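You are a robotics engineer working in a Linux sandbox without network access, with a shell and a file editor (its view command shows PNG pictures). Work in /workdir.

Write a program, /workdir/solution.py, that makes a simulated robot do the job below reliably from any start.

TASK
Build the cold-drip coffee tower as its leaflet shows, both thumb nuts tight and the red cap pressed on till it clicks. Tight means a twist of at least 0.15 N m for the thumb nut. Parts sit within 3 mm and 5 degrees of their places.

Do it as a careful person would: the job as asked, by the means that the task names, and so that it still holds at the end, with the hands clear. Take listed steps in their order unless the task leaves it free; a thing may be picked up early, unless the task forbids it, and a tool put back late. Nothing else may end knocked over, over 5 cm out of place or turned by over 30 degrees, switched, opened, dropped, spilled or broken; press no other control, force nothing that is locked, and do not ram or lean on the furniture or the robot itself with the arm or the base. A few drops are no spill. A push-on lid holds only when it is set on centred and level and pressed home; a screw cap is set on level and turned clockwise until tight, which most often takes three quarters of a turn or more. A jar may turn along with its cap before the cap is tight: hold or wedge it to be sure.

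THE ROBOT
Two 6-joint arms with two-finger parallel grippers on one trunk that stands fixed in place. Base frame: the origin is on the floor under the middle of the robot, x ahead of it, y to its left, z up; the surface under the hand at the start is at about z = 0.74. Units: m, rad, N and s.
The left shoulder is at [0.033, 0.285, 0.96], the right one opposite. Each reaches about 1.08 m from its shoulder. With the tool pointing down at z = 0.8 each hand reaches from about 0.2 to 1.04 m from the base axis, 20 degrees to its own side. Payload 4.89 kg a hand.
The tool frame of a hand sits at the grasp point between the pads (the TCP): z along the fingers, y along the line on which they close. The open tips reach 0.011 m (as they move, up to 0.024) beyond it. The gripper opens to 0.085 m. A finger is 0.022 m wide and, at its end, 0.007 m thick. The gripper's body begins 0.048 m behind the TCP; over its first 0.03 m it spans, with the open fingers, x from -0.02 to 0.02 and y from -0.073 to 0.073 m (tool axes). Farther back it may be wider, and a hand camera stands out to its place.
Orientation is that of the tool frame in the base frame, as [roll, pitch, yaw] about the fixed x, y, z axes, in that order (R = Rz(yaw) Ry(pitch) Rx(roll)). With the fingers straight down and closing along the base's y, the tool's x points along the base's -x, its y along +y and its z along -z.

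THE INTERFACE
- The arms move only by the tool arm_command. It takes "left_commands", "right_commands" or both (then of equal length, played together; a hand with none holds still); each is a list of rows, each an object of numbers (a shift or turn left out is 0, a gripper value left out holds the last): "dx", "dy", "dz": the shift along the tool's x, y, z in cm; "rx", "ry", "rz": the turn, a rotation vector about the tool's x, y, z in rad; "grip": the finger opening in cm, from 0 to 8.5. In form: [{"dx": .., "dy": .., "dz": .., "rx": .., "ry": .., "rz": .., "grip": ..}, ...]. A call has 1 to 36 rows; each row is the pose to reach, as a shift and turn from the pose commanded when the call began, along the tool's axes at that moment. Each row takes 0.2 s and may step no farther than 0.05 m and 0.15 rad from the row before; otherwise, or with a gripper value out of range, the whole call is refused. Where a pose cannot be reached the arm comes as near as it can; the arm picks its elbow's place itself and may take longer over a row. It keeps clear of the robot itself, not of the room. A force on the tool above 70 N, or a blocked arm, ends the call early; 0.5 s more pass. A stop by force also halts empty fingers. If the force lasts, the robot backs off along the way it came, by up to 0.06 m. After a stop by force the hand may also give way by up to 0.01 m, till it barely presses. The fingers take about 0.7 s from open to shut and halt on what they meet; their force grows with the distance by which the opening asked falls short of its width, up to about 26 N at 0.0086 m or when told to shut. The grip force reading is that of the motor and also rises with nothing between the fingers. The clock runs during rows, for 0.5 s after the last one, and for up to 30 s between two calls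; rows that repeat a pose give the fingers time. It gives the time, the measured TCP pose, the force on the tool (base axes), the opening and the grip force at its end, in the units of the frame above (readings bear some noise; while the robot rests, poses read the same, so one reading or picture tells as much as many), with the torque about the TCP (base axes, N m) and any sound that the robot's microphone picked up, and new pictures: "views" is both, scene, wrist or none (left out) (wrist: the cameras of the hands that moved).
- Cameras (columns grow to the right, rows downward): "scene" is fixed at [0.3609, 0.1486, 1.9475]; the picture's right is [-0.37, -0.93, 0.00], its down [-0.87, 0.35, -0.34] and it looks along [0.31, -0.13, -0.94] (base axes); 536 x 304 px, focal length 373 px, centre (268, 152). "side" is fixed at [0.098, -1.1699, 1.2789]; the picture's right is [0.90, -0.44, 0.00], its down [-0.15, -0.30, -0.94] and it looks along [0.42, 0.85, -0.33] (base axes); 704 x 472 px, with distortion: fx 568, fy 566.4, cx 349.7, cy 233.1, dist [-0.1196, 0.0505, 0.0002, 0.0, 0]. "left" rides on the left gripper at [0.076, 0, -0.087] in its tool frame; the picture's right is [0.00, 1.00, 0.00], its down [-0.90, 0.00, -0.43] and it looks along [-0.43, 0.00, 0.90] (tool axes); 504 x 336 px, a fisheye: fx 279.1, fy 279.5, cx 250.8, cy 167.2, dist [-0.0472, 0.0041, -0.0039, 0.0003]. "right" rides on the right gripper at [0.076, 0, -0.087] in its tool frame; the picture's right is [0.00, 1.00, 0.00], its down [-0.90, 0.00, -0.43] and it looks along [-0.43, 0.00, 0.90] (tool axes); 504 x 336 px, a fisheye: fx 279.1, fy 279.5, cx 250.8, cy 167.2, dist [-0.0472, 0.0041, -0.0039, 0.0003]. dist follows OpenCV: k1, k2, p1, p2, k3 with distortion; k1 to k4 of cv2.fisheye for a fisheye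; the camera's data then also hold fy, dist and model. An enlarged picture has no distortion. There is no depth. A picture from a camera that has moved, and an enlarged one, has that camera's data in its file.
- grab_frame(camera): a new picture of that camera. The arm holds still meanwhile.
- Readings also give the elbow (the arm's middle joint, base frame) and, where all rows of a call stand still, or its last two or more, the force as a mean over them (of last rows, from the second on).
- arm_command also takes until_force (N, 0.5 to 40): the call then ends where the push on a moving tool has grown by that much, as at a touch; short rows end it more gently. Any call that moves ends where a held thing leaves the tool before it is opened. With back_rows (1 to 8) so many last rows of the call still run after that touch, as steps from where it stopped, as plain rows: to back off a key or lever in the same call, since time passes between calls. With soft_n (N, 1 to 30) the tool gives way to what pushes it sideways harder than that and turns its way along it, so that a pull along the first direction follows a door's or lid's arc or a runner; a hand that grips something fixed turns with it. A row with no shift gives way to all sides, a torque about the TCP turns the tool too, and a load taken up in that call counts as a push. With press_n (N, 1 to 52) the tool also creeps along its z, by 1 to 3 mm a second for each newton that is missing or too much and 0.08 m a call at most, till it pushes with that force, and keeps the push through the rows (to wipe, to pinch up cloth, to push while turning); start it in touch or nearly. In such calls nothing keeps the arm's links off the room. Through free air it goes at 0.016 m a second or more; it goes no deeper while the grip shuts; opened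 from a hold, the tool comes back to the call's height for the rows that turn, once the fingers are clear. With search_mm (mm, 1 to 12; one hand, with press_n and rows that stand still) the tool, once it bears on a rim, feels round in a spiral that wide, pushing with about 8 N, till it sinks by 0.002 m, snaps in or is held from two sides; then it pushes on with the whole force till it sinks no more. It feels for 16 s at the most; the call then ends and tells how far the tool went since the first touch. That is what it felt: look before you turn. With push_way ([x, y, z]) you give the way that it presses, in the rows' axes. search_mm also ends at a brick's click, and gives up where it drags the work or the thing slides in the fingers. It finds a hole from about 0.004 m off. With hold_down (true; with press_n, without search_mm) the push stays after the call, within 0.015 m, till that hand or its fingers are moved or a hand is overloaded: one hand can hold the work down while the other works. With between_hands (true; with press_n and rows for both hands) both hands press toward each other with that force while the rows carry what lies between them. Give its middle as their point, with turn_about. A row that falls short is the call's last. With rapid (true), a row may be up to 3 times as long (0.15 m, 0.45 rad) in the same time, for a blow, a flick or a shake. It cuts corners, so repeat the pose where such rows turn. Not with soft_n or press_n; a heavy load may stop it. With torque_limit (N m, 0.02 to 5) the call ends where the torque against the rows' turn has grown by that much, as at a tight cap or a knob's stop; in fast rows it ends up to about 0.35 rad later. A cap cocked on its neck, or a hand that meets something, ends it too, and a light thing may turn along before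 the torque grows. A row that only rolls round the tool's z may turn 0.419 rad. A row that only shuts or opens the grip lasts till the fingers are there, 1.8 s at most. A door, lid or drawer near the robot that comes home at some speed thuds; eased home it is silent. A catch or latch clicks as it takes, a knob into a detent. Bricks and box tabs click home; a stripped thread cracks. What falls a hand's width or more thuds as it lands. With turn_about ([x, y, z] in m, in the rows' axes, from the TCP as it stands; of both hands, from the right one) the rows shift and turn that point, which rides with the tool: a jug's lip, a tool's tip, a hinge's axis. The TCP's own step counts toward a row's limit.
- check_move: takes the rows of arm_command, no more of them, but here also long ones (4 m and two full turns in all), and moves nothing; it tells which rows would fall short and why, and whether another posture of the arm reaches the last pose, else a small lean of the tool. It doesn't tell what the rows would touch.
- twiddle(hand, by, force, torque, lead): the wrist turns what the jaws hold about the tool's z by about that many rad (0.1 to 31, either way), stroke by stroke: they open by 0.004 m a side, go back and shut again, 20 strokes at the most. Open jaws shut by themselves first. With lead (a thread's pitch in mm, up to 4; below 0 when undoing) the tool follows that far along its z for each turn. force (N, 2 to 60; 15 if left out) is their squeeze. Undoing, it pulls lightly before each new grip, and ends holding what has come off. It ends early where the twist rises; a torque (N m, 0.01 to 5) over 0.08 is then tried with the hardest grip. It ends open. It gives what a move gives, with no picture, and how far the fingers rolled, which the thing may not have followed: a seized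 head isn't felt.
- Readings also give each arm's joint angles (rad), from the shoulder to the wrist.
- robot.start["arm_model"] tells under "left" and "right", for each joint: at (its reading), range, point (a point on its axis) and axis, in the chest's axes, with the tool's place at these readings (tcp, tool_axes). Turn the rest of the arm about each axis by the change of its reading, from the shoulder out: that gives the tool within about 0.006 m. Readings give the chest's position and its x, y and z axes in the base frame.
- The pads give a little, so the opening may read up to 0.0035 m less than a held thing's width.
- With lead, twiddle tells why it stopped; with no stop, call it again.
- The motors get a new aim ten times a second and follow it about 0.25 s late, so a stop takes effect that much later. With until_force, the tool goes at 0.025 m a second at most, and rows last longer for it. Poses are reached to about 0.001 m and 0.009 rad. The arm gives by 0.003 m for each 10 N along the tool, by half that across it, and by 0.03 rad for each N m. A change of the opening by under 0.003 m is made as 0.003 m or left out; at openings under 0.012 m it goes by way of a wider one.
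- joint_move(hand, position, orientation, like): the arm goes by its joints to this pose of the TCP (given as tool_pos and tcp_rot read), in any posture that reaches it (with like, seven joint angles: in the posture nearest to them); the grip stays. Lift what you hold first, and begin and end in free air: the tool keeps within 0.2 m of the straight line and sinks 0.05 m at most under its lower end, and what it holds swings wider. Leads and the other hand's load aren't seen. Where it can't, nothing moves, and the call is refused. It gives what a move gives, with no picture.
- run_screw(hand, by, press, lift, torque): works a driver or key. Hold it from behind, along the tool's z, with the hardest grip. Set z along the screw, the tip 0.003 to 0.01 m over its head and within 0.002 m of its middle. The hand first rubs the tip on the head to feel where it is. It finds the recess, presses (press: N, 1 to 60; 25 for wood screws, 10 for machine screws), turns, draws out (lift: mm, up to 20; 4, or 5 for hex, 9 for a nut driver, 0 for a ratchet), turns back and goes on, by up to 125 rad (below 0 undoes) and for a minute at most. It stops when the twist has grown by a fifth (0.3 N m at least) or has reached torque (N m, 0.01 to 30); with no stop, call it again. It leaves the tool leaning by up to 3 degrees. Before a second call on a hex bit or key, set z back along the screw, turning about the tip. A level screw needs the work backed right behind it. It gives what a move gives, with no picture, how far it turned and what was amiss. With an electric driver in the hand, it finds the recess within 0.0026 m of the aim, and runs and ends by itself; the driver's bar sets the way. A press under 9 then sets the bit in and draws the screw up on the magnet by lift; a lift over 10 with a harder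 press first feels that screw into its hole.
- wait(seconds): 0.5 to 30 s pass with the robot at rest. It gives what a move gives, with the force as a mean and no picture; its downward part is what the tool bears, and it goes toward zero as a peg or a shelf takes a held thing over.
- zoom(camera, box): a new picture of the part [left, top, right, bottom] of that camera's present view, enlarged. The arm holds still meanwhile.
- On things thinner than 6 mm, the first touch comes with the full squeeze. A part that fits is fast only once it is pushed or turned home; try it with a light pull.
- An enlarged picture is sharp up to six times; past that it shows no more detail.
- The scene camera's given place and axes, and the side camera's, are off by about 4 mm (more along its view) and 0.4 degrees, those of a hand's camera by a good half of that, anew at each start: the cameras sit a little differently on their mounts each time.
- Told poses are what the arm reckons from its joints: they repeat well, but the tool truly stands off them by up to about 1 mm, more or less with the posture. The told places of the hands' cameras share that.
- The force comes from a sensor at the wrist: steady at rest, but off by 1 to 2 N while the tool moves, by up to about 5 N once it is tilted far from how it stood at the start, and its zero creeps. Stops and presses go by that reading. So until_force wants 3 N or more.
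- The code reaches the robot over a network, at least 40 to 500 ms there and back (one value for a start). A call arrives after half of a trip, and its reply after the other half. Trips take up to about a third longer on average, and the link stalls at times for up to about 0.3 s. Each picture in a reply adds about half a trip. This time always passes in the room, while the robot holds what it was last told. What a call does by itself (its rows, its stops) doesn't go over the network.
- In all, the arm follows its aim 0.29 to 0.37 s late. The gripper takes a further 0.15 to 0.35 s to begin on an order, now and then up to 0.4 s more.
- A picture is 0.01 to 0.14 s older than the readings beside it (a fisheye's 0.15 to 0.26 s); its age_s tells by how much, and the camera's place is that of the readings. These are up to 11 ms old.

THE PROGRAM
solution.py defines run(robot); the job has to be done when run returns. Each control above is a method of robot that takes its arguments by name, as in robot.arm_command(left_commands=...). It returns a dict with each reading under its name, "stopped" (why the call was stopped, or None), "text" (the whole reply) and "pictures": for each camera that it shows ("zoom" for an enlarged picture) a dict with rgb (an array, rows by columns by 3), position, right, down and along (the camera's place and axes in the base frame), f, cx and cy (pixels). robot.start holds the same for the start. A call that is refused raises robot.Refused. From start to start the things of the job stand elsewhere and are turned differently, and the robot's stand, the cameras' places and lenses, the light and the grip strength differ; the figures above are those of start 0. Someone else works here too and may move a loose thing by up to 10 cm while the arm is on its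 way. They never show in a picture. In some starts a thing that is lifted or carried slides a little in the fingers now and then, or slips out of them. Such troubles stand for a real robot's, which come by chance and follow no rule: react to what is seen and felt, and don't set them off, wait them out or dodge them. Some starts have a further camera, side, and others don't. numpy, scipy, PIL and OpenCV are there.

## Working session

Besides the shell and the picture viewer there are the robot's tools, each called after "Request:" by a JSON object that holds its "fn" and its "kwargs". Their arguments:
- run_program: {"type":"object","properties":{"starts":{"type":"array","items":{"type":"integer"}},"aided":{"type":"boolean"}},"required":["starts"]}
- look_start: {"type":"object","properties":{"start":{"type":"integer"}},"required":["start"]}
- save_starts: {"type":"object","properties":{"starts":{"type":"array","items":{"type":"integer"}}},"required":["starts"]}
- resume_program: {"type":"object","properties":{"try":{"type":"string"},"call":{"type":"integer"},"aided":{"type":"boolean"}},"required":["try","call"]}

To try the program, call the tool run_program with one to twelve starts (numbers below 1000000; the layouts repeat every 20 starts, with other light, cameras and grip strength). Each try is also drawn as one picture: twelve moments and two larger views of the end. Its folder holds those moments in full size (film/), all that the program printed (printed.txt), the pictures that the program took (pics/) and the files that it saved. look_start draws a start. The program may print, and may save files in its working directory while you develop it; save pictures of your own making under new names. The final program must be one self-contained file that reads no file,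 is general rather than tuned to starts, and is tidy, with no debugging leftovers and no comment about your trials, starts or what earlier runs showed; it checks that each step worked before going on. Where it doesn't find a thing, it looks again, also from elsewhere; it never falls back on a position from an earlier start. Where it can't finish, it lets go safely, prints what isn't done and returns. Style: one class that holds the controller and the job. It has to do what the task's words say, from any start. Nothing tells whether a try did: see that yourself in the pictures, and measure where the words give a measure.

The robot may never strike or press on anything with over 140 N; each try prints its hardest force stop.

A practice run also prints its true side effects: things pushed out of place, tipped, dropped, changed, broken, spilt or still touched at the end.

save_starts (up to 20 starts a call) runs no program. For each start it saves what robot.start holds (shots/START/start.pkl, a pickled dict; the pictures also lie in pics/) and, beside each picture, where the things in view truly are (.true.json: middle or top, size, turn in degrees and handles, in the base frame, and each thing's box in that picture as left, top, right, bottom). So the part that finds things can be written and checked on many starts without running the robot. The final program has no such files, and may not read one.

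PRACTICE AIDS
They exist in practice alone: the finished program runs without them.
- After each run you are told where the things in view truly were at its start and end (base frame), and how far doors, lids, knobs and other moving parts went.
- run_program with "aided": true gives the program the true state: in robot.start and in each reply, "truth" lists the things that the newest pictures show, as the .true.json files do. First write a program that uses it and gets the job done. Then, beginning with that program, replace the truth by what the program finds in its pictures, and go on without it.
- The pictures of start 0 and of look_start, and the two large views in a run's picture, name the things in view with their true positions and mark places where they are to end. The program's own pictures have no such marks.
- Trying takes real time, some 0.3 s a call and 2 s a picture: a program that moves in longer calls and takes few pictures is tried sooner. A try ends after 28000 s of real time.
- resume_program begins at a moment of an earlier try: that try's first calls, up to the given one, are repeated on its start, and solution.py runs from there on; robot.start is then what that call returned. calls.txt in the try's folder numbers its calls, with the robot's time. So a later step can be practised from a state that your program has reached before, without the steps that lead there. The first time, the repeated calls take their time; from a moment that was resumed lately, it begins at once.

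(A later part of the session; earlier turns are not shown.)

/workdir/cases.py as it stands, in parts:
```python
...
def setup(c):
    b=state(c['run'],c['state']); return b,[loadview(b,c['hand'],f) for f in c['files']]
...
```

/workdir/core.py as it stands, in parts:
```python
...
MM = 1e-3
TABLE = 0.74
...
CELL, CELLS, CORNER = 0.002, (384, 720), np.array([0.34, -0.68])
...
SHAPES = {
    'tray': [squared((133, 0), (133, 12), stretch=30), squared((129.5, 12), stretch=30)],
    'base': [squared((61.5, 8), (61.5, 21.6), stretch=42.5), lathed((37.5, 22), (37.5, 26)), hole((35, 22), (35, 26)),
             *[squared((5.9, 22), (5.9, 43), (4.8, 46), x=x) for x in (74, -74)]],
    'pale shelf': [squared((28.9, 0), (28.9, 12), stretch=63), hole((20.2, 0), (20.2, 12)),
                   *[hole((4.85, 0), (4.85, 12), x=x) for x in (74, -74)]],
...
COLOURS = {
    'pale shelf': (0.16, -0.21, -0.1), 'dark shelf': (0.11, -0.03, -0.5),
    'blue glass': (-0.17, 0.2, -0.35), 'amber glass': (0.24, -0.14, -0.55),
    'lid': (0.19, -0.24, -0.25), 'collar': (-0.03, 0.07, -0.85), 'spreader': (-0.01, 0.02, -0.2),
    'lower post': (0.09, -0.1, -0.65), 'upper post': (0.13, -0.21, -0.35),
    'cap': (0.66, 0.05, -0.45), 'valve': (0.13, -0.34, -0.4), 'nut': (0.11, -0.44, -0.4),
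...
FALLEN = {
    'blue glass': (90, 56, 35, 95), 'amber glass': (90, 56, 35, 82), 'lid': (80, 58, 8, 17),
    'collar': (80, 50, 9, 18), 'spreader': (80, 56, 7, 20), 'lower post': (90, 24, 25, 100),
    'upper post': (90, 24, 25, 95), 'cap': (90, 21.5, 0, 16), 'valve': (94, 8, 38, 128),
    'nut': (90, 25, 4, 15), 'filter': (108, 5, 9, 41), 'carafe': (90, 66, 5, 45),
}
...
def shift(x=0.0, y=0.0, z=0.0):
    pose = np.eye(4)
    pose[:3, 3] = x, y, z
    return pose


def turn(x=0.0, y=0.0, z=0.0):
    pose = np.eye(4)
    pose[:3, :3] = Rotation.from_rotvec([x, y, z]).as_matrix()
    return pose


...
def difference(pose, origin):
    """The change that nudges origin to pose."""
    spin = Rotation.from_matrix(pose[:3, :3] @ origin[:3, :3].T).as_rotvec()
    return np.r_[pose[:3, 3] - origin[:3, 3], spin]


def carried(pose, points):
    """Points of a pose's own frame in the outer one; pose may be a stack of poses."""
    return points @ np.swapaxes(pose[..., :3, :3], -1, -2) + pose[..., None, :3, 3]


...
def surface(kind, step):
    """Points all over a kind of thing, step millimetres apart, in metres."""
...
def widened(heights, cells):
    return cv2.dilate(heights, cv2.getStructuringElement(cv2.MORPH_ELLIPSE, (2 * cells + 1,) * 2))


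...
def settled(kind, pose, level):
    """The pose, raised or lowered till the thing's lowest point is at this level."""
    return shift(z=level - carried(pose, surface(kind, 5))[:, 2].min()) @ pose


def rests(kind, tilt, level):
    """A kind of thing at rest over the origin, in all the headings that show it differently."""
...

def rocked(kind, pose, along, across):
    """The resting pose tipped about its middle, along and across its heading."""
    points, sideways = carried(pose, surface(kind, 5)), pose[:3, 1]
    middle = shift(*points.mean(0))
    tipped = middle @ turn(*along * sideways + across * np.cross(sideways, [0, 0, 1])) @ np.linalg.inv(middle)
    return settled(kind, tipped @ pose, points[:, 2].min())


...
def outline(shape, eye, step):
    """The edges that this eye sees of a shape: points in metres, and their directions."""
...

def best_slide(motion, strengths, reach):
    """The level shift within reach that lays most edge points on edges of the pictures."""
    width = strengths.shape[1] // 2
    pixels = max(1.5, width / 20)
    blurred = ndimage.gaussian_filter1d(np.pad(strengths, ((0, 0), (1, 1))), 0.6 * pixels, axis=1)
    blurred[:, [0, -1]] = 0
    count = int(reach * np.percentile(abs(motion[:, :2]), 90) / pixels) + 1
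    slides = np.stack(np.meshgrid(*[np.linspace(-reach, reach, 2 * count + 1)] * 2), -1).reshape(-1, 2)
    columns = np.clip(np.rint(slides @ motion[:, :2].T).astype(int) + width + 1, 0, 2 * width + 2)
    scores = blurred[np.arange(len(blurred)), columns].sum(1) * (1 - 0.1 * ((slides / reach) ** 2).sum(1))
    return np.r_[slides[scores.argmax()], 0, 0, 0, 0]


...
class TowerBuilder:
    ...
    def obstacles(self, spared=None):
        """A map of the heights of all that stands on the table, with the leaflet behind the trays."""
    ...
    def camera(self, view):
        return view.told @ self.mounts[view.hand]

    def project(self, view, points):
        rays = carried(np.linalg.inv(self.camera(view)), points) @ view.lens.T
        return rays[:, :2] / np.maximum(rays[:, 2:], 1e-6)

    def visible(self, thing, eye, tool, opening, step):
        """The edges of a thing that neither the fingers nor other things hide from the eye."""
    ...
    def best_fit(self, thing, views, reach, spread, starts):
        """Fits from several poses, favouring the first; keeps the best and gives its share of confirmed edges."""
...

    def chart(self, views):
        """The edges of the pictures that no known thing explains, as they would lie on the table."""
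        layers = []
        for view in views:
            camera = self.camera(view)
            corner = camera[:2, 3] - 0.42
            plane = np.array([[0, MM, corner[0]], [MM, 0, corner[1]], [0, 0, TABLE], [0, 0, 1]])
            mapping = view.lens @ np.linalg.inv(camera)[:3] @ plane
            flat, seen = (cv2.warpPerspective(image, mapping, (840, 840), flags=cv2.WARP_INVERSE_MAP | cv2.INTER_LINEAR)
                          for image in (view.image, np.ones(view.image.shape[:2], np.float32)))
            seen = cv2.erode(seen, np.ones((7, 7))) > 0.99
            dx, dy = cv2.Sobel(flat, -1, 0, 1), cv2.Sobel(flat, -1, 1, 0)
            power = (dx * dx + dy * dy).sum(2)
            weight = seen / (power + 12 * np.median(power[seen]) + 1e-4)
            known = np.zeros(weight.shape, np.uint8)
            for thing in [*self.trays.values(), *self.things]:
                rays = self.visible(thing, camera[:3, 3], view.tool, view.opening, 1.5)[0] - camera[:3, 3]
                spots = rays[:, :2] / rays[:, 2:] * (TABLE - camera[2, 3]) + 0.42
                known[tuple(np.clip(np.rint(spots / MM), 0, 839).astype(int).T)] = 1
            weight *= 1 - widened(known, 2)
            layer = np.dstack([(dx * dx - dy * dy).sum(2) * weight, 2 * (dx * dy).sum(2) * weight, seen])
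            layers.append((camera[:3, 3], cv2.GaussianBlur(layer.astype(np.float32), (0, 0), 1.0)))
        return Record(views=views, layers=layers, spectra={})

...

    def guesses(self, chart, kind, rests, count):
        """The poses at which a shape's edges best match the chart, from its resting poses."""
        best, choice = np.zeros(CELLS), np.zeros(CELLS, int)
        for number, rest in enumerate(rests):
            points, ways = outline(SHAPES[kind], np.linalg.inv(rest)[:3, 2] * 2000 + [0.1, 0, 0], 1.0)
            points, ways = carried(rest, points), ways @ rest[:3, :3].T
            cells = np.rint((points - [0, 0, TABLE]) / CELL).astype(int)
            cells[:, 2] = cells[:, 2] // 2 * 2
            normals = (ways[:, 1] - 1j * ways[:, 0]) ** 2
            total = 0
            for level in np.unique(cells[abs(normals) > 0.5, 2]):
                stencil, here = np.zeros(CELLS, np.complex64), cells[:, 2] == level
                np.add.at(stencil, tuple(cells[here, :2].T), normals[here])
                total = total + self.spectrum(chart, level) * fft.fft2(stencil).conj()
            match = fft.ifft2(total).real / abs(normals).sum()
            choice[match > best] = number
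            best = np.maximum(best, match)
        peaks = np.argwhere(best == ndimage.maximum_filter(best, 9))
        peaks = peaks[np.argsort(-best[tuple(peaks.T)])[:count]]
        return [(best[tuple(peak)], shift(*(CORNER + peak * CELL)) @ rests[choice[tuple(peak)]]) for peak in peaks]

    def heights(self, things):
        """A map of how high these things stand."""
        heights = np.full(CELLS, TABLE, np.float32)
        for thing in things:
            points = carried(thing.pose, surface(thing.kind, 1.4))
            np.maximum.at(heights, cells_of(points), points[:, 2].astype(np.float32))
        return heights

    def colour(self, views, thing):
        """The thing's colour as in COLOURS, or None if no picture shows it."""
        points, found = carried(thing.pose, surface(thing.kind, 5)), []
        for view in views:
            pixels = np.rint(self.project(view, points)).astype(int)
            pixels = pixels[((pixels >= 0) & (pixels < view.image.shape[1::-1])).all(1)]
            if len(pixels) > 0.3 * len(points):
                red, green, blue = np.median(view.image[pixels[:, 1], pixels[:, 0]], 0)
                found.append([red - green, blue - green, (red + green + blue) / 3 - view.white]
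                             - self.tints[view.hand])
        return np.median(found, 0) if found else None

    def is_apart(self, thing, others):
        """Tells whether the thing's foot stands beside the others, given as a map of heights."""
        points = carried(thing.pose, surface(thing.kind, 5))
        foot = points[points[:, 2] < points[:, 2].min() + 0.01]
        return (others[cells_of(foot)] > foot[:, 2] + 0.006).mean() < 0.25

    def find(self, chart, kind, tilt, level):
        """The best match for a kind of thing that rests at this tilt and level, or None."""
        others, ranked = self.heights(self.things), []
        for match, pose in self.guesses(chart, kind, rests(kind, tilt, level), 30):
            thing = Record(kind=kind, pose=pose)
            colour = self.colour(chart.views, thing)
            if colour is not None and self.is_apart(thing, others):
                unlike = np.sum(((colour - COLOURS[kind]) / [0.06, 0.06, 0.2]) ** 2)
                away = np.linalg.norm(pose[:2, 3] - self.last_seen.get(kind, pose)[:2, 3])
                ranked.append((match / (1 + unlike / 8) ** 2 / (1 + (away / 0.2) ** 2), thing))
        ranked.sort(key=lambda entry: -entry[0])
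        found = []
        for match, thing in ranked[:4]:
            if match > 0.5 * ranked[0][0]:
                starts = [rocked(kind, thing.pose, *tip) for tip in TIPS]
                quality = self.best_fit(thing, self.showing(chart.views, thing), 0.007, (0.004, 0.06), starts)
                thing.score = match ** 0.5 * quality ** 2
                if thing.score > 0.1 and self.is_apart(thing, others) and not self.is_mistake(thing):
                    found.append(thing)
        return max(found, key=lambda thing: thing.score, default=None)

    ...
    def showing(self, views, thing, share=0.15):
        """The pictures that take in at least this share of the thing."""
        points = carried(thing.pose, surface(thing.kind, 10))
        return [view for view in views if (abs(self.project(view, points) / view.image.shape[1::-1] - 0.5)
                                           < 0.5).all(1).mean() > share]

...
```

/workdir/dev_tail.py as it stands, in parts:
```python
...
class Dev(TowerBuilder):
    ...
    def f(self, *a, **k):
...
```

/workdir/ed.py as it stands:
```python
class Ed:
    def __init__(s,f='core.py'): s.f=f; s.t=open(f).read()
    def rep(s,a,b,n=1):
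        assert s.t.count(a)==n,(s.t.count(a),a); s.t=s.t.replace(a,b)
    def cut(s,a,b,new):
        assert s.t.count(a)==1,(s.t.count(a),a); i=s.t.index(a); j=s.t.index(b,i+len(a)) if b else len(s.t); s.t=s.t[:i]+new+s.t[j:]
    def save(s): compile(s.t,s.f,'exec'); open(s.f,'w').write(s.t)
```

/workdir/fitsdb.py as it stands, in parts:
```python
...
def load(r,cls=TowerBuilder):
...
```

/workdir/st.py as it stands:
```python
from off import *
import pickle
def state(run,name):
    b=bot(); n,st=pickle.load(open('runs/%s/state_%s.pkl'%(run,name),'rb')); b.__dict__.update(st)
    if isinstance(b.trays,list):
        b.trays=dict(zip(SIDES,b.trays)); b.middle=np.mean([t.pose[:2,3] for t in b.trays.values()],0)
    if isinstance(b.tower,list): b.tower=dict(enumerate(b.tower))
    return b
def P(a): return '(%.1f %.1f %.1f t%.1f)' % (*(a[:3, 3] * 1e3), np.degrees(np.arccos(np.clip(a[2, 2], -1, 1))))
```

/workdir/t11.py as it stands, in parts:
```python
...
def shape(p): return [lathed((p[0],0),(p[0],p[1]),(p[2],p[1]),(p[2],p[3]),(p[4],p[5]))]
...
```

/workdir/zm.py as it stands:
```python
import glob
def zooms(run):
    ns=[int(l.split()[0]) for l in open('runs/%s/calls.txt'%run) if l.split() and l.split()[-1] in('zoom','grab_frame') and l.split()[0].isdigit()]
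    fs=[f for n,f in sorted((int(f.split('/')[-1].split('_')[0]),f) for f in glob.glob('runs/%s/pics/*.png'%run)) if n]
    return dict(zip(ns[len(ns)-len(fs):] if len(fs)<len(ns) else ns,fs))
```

```bash
cd /workdir && cp core.py core_v5.py && cat > e4.py <<'EOF'
from ed import Ed
e=Ed()
e.rep('''def best_slide(motion, strengths, reach):''','''@lru_cache(2000)
def far_outline(kind, *direction):
    """The outline of a kind of thing for an eye some way off in this direction of its own frame."""
    middle = surface(kind, 5).mean(0) / MM
    return outline(SHAPES[kind], middle + 350 * np.array(direction) / np.linalg.norm(direction) + 0.1, 1.5)


def cast(eye, points, level):
    """Where the lines from the eye through the points meet a level."""
    rays = points - eye
    return eye[:2] + rays[:, :2] / np.minimum(rays[:, 2:], -1e-6) * (level - eye[2])


def raised(layer, image, level, corner=CORNER, cells=CELLS):
    """An image of a chart's layer as a map of the table, for things at this level."""
    grow = (layer.eye[2] - TABLE) / (layer.eye[2] - level)
    start = (layer.eye[:2] + (corner - layer.eye[:2]) * grow - layer.corner) / MM
    mapping = np.array([[grow * CELL / MM, 0, start[1]], [0, grow * CELL / MM, start[0]]])
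    return cv2.warpAffine(image, mapping, cells[::-1], flags=cv2.WARP_INVERSE_MAP | cv2.INTER_LINEAR)


def peaks(scores, apart, count):
    """The cells of a map's highest peaks."""
    cells = np.argwhere(scores == ndimage.maximum_filter(scores, apart))
    return cells[np.argsort(-scores[tuple(cells.T)])[:count]]


def likeness(kind, colours):
    """How much colours are like that of a kind of thing, from 0 to 1."""
    return (1 + (((colours - COLOURS[kind]) / [0.06, 0.06, 0.2]) ** 2).sum(-1) / 8) ** -2


def best_slide(motion, strengths, reach):''')
e.rep('''def rocked(kind, pose, along, across):''','''def attitudes(kind):
    """A kind of thing with its middle over the origin and its foot on the table, however it may have landed."""
    points = surface(kind, 5)
    step = np.clip(0.012 / np.ptp(points, axis=0).max(), 0.09, 0.25)
    if kind in FALLEN:
        turns = [turn(z=heading) @ turn(y=tilt) for tilt in np.linspace(0, np.pi, 2 * int(np.pi / 2 / step) + 3)
                 for heading in np.linspace(0, 2 * np.pi, int(2 * np.pi * np.sin(tilt) / step) + 1, endpoint=False)]
    else:
        turns = [turn(z=heading) @ turn(roll, pitch) for heading in np.arange(0, np.pi, step)
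                 for roll in (-0.5, -0.25, 0, 0.25, 0.5) for pitch in (-0.2, -0.1, 0, 0.1, 0.2)]
    return [settled(kind, turned @ shift(*-points.mean(0)), TABLE) for turned in turns]


def rocked(kind, pose, along, across):''')
e.cut("    def chart(self, views):","    def guesses(",'''    def layer(self, view):
        """A picture as it would lie on the table, by millimetres, with the edges that no known thing explains."""
        camera, (height, width) = self.camera(view), view.image.shape[:2]
        eye, frame = camera[:3, 3], np.array([*product((0, width), (0, height), [1])]) @ np.linalg.inv(view.lens).T
        frame = np.clip(cast(eye, carried(camera, frame), TABLE), eye[:2] - 0.42, eye[:2] + 0.42)
        corner, size = frame.min(0), (np.ptp(frame, axis=0) / MM).astype(int) + 1
        plane = np.array([[0, MM, corner[0]], [MM, 0, corner[1]], [0, 0, TABLE], [0, 0, 1]])
        mapping = view.lens @ np.linalg.inv(camera)[:3] @ plane
        flat, seen = (cv2.warpPerspective(image, mapping, size[::-1], flags=cv2.WARP_INVERSE_MAP | cv2.INTER_LINEAR)
                      for image in (view.image, np.ones((height, width), np.float32)))
        seen = cv2.erode(seen, np.ones((7, 7)), borderValue=0) > 0.99

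        def marked(points):
            marks = np.zeros(size, np.uint8)
            marks[tuple(np.clip(np.rint((cast(eye, points, TABLE) - corner) / MM), 0, size - 1).astype(int).T)] = 1
            return widened(marks, 2)

        dx, dy = cv2.Sobel(flat, -1, 0, 1), cv2.Sobel(flat, -1, 1, 0)
        power, covered = (dx * dx + dy * dy).sum(2), np.zeros(size, np.uint8)
        weight = seen / (power + 12 * np.median(power[seen]) + 1e-4)
        for thing in [*self.trays.values(), *self.things]:
            weight *= 1 - marked(self.visible(thing, eye, view.tool, view.opening, 1.5)[0])
        for thing in self.things:
            covered |= marked(carried(thing.pose, surface(thing.kind, 3)))
        edges = np.dstack([(dx * dx - dy * dy).sum(2) * weight, 2 * (dx * dy).sum(2) * weight, seen])
        return Record(eye=eye, corner=corner, colours=self.colours(view, flat).astype(np.float16), covered=covered,
                      edges=cv2.GaussianBlur(edges.astype(np.float32), (0, 0), 1.0))

    def chart(self, views):
        return Record(views=views, layers=[self.layer(view) for view in views], spectra={})

    def spectrum(self, chart, level):
        """The spectrum of all the pictures' edges, taken to lie this many cells above the table."""
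        if level not in chart.spectra:
            total = sum(raised(layer, layer.edges, TABLE + level * CELL) for layer in chart.layers)
            chart.spectra[level] = fft.fft2((total[..., 0] + 1j * total[..., 1]) / np.maximum(total[..., 2], 1))
        return chart.spectra[level]

''')
e.rep('''        peaks = np.argwhere(best == ndimage.maximum_filter(best, 9))
        peaks = peaks[np.argsort(-best[tuple(peaks.T)])[:count]]
        return [(best[tuple(peak)], shift(*(CORNER + peak * CELL)) @ rests[choice[tuple(peak)]]) for peak in peaks]
''','''        return [(best[tuple(peak)], shift(*(CORNER + peak * CELL)) @ rests[choice[tuple(peak)]])
                for peak in peaks(best, 9, count)]

    def spots(self, chart, kind, count):
        """The places on the table with the most unexplained edges in the colour of a kind of thing."""
        total = 0
        for layer in chart.layers:
            alike = widened(likeness(kind, layer.colours).astype(np.float32), 2)
            clear = layer.edges[..., 2] * (1 - 0.9 * layer.covered)
            signs = np.dstack([np.hypot(layer.edges[..., 0], layer.edges[..., 1]) * alike * clear, clear])
            total = total + raised(layer, signs.astype(np.float32), TABLE + 0.015)
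        total = cv2.GaussianBlur(total, (0, 0), np.ptp(surface(kind, 5), axis=0).max() / 3.5 / CELL)
        places = CORNER + np.moveaxis(np.indices(CELLS), 0, 2) * CELL
        x, y = np.moveaxis(places - self.middle, 2, 0)
        scores = total[..., 0] / (total[..., 1] + 0.5) * self.nearness(kind, places) * (x > -0.22) * (abs(y) < 0.6)
        scores *= np.where(self.obstacles() < TABLE + 0.03, 1, np.where(x < 0.2, 0.5, 0.1))
        return [(scores[tuple(peak)], places[tuple(peak)]) for peak in peaks(scores, 21, count)]

    def matches(self, chart, kind, spot, count):
        """The poses near a spot, at any tilt, at which a shape's edges best match the chart."""
        level, lifts, size, reach = TABLE + 0.025, np.arange(0.001, 0.026, 0.006), 128, 24
        eyes, spectra, found = [], [], []
        for layer in chart.layers:
            edges = cv2.GaussianBlur(layer.edges, (0, 0), 1.2)
            maps = np.array([raised(layer, edges, level + lift, spot - size / 2 * CELL, (size, size)) for lift in lifts])
            if maps[0, size // 2, size // 2, 2] > 0.5:
                eyes.append(layer.eye - [*spot, 0])
                spectra.append(fft.fft2(maps[..., 0] + 1j * maps[..., 1]))
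        near, spectra = slice(size // 2 - reach, size // 2 + reach + 1), np.array(spectra)
        for pose in attitudes(kind) if eyes else ():
            stencils = np.zeros((len(eyes), size, size), np.complex64)
            for eye, stencil in zip(eyes, stencils):
                direction = (eye - [0, 0, level]) @ pose[:3, :3]
                points, ways = far_outline(kind, *np.rint(6 * direction / np.linalg.norm(direction)))
                places = cast(eye, carried(pose, points), level)
                ways = (cast(eye, carried(pose, points + ways * MM), level) - places) @ [-1j, 1] / MM
                np.add.at(stencil, tuple(np.rint(places / CELL).astype(int).T), ways ** 2 / (abs(ways) + 0.01))
            match = fft.ifft2((spectra * fft.fft2(stencils).conj()[:, None]).sum(0)).real[:, near, near]
            lift, *cell = np.unravel_index(match.argmax(), match.shape)
            found.append((match.max() / np.sqrt(abs(stencils).sum()),
                          shift(*spot + (np.array(cell) - reach) * CELL, lifts[lift]) @ pose))
        best = []
        for match, pose in sorted(found, key=lambda entry: -entry[0]):
            if len(best) < count and all(np.linalg.norm(difference(pose, other) * [20, 20, 20, 1, 1, 0]) > 0.25
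                                         for _, other in best):
                best.append((match, pose))
        return best
''')
e.cut("    def colour(self, views, thing):","    def is_apart",'''    def colours(self, view, values):
        """Values of a picture as colours like those in COLOURS."""
        red, green, blue = np.moveaxis(values, -1, 0)
        return np.stack([red - green, blue - green, (red + green + blue) / 3 - view.white], -1) - self.tints[view.hand]

    def colour(self, views, thing):
        """The thing's colour, or None if no picture shows it."""
        points, found = carried(thing.pose, surface(thing.kind, 5)), []
        for view in views:
            pixels = np.rint(self.project(view, points)).astype(int)
            pixels = pixels[((pixels >= 0) & (pixels < view.image.shape[1::-1])).all(1)]
            if len(pixels) > 0.3 * len(points):
                found.append(self.colours(view, np.median(view.image[pixels[:, 1], pixels[:, 0]], 0)))
        return np.median(found, 0) if found else None

    def nearness(self, kind, places):
        """How near places are to where a kind of thing was lost, from 0 to 1."""
        away = places - self.last_seen[kind][:2, 3] if kind in self.last_seen else 0 * places
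        return 1 / (1 + (away ** 2).sum(-1) / 0.2 ** 2)

''')
e.rep('''                unlike = np.sum(((colour - COLOURS[kind]) / [0.06, 0.06, 0.2]) ** 2)
                away = np.linalg.norm(pose[:2, 3] - self.last_seen.get(kind, pose)[:2, 3])
                ranked.append((match / (1 + unlike / 8) ** 2 / (1 + (away / 0.2) ** 2), thing))
''','''                ranked.append((match * likeness(kind, colour) * self.nearness(kind, pose[:2, 3]), thing))
''')
e.save()
EOF
python e4.py && cat > t23.py <<'EOF'
from cases import *
C=pickle.load(open('cases.pkl','rb'))
for i in map(int,sys.argv[1:]):
    c=C[i]; b,views=setup(c); k=c['kind']; t0=time.process_time(); chart=b.chart(views); t1=time.process_time()
    S=b.spots(chart,k,12); t2=time.process_time()
    d=[np.linalg.norm(s-c['centre'][:2]) for _,s in S]; r=next((j for j,x in enumerate(d) if x<.05),None)
    s='%2d %s %s t%d | rank %s d %.0f scores %s'%(i,c['run'][4:],k,c['tilt'],r,min(d)*1e3,np.array([x*100 for x,_ in S[:4]]))
    if r is not None:
        M=b.matches(chart,k,S[r][1],8); t3=time.process_time()
        if M:
            t=Record(kind=k,pose=M[0][1]); e=[np.linalg.norm(carried(p,np.array([[0,0,surface(k,5)[:,2].max()/2]]))[0]-c['centre'])*1e3 for _,p in M]
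            q=b.best_fit(t,b.showing(views,t),.007,(.004,.08),[p for _,p in M]); cc=carried(t.pose,np.array([[0,0,surface(k,5)[:,2].max()/2]]))[0]
            s+=' | m %.1f e0 %.0f emin %.0f(%d) | q %.2f err %.1f %s cpu %.1f %.1f %.1f %.1f'%(M[0][0],e[0],min(e),np.argmin(e),q,np.linalg.norm(cc-c['centre'])*1e3,P(t.pose).split()[-1],t1-t0,t2-t1,t3-t2,time.process_time()-t3)
    print(s,flush=True)
EOF
export OMP_NUM_THREADS=1 OPENBLAS_NUM_THREADS=1; (python t23.py $(seq 0 16) > s1.txt 2>&1 &); python t23.py $(seq 17 32) > s2.txt 2>&1; sleep 15; cat s1.txt s2.txt
```

```text
 0 start25 pale shelf t0 | rank 0 d 4 scores [9.44 0.42 0.14 0.1 ] | m 19.0 e0 5 emin 2(1) | q 0.92 err 1.1 t0.3) cpu 3.1 0.4 1.7 1.0
 1 start25 nut t180 | rank 0 d 1 scores [35.26  0.37  0.36  0.35] | m 13.4 e0 3 emin 1(1) | q 0.89 err 1.5 t180.0) cpu 3.2 0.2 0.5 0.3
 2 start35 valve t94 | rank 0 d 23 scores [5.03 0.7  0.54 0.21] | m 10.7 e0 2 emin 2(0) | q 0.86 err 1.5 t95.3) cpu 3.7 0.2 2.5 1.1
 3 start35 valve t94 | rank 0 d 16 scores [5.79 0.64 0.57 0.53] | m 15.8 e0 3 emin 3(0) | q 0.71 err 1.3 t94.8) cpu 3.8 0.2 2.4 1.0
 4 start44 lower post t97 | rank 0 d 15 scores [9.32 2.59 0.85 0.71] | m 15.9 e0 3 emin 3(0) | q 0.90 err 2.1 t97.3) cpu 2.7 0.2 3.2 0.5
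 5 start40 amber glass t90 | rank 0 d 12 scores [12.64  2.43  1.93  1.42] | m 11.9 e0 3 emin 3(1) | q 0.74 err 1.4 t90.0) cpu 2.7 0.2 1.7 0.6
 6 start40 filter t0 | rank 0 d 11 scores [28.92 21.96 21.78 18.17] | m 17.7 e0 1 emin 1(0) | q 0.80 err 1.0 t0.1) cpu 2.7 0.2 1.1 1.0
 7 start40 upper post t90 | rank 0 d 1 scores [9.16 0.78 0.76 0.65] | m 12.8 e0 4 emin 3(1) | q 0.86 err 0.8 t89.1) cpu 3.1 0.2 2.4 0.8
 8 start40 valve t0 | rank 0 d 10 scores [4.16 0.74 0.52 0.43] | m 11.2 e0 3 emin 3(0) | q 0.90 err 1.0 t0.1) cpu 3.7 0.2 2.2 0.7
 9 start40 lid t0 | rank 0 d 7 scores [26.64  4.75  1.94  1.57] | m 19.3 e0 2 emin 2(0) | q 0.81 err 1.6 t6.9) cpu 4.1 0.2 1.0 0.9
10 start40 cap t90 | rank 0 d 8 scores [22.84  0.2   0.15  0.15] | m 12.3 e0 6 emin 6(1) | q 0.80 err 6.1 t84.7) cpu 4.3 0.2 0.5 0.3
11 start40 cap t90 | rank 0 d 2 scores [19.15  0.18  0.18  0.17] | m 5.2 e0 9 emin 2(6) | q 0.73 err 8.5 t96.1) cpu 4.3 0.2 0.4 0.9
12 start43 carafe t0 | rank None d 55 scores [16.97 11.3   7.21  6.75]
13 start43 lower post t90 | rank 0 d 22 scores [4.62 1.79 1.34 0.54] | m 16.2 e0 3 emin 3(0) | q 0.92 err 1.4 t90.0) cpu 2.7 0.2 1.9 0.7
14 start43 amber glass t90 | rank 0 d 14 scores [11.23  2.24  1.46  1.29] | m 14.7 e0 1 emin 1(0) | q 0.62 err 0.9 t90.0) cpu 2.5 0.2 0.8 0.4
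15 start43 filter t109 | rank 0 d 25 scores [29.19 27.42 25.57 16.33] | m 14.2 e0 2 emin 2(0) | q 0.60 err 0.9 t108.8) cpu 2.6 0.2 0.6 0.7
17 start43 upper post t98 | rank 0 d 28 scores [8.35 0.89 0.5  0.4 ] | m 16.5 e0 2 emin 2(0) | q 0.92 err 1.4 t98.1) cpu 3.0 0.4 2.6 0.5
18 start43 pale shelf t1 | rank 0 d 6 scores [11.87  0.46  0.2   0.09] | m 21.2 e0 2 emin 2(0) | q 0.93 err 1.7 t3.3) cpu 3.0 0.2 2.0 1.3
19 start43 cap t0 | rank 0 d 3 scores [21.71  0.28  0.18  0.16] | m 12.2 e0 4 emin 1(6) | q 0.76 err 1.0 t1.0) cpu 4.2 0.2 0.4 0.2
20 start45 carafe t101 | rank 3 d 48 scores [14.65 14.36 14.03 10.2 ] | m 6.7 e0 64 emin 64(5) | q 0.52 err 66.1 t98.4) cpu 2.8 0.2 1.6 0.7
21 start47 carafe t78 | rank 1 d 35 scores [14.17 13.67 12.19 11.99] | m 7.0 e0 4 emin 4(0) | q 0.60 err 1.3 t77.4) cpu 2.8 0.2 1.0 0.9
22 start48 carafe t87 | rank 2 d 39 scores [11.29 10.49  8.28  7.97] | m 3.4 e0 95 emin 78(6) | q 0.38 err 83.5 t83.2) cpu 2.8 0.2 1.0 0.8
23 start49 lower post t90 | rank 0 d 17 scores [3.53 1.43 1.08 0.7 ] | m 14.4 e0 3 emin 3(0) | q 0.93 err 0.9 t90.0) cpu 2.5 0.2 2.0 0.6
24 start49 dark shelf t1 | rank 0 d 9 scores [12.93  0.98  0.68  0.58] | m 17.1 e0 2 emin 2(0) | q 0.95 err 1.8 t0.0) cpu 2.4 0.2 2.9 1.1
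25 start49 amber glass t60 | rank 0 d 14 scores [5.76 2.63 1.31 0.91] | m 12.9 e0 3 emin 3(0) | q 0.75 err 0.4 t59.9) cpu 2.6 0.2 1.7 0.4
26 start50 carafe t90 | rank None d 110 scores [13.88 12.82 12.17 11.22]
27 start50 carafe t90 | rank 0 d 45 scores [15.09 13.63  7.94  5.49] | m 6.7 e0 1 emin 1(0) | q 0.59 err 1.8 t90.0) cpu 2.6 0.2 0.8 0.3
28 start51 collar t61 | rank 0 d 2 scores [15.84 10.14  8.08  6.9 ] | m 8.6 e0 7 emin 1(6) | q 0.58 err 1.9 t43.3) cpu 2.8 0.2 0.4 0.4
29 start51 collar t60 | rank 0 d 1 scores [27.11 12.14 10.4  10.02] | m 11.4 e0 3 emin 2(1) | q 0.80 err 2.0 t60.1) cpu 2.7 0.2 0.4 0.5
30 start51 collar t55 | rank 0 d 3 scores [28.41 11.49 10.65  7.45] | m 11.7 e0 3 emin 3(5) | q 0.89 err 1.8 t55.3) cpu 2.8 0.2 0.3 0.5
31 start52 carafe t0 | rank 0 d 42 scores [16.03 10.97  9.41  8.1 ] | m 6.4 e0 1 emin 1(0) | q 0.63 err 2.5 t0.4) cpu 2.8 0.2 0.8 0.5
32 start52 collar t26 | rank 0 d 9 scores [12.54  7.43  3.22  2.57] | m 14.6 e0 3 emin 1(3) | q 0.84 err 1.3 t25.9) cpu 2.6 0.2 0.5 0.7
```

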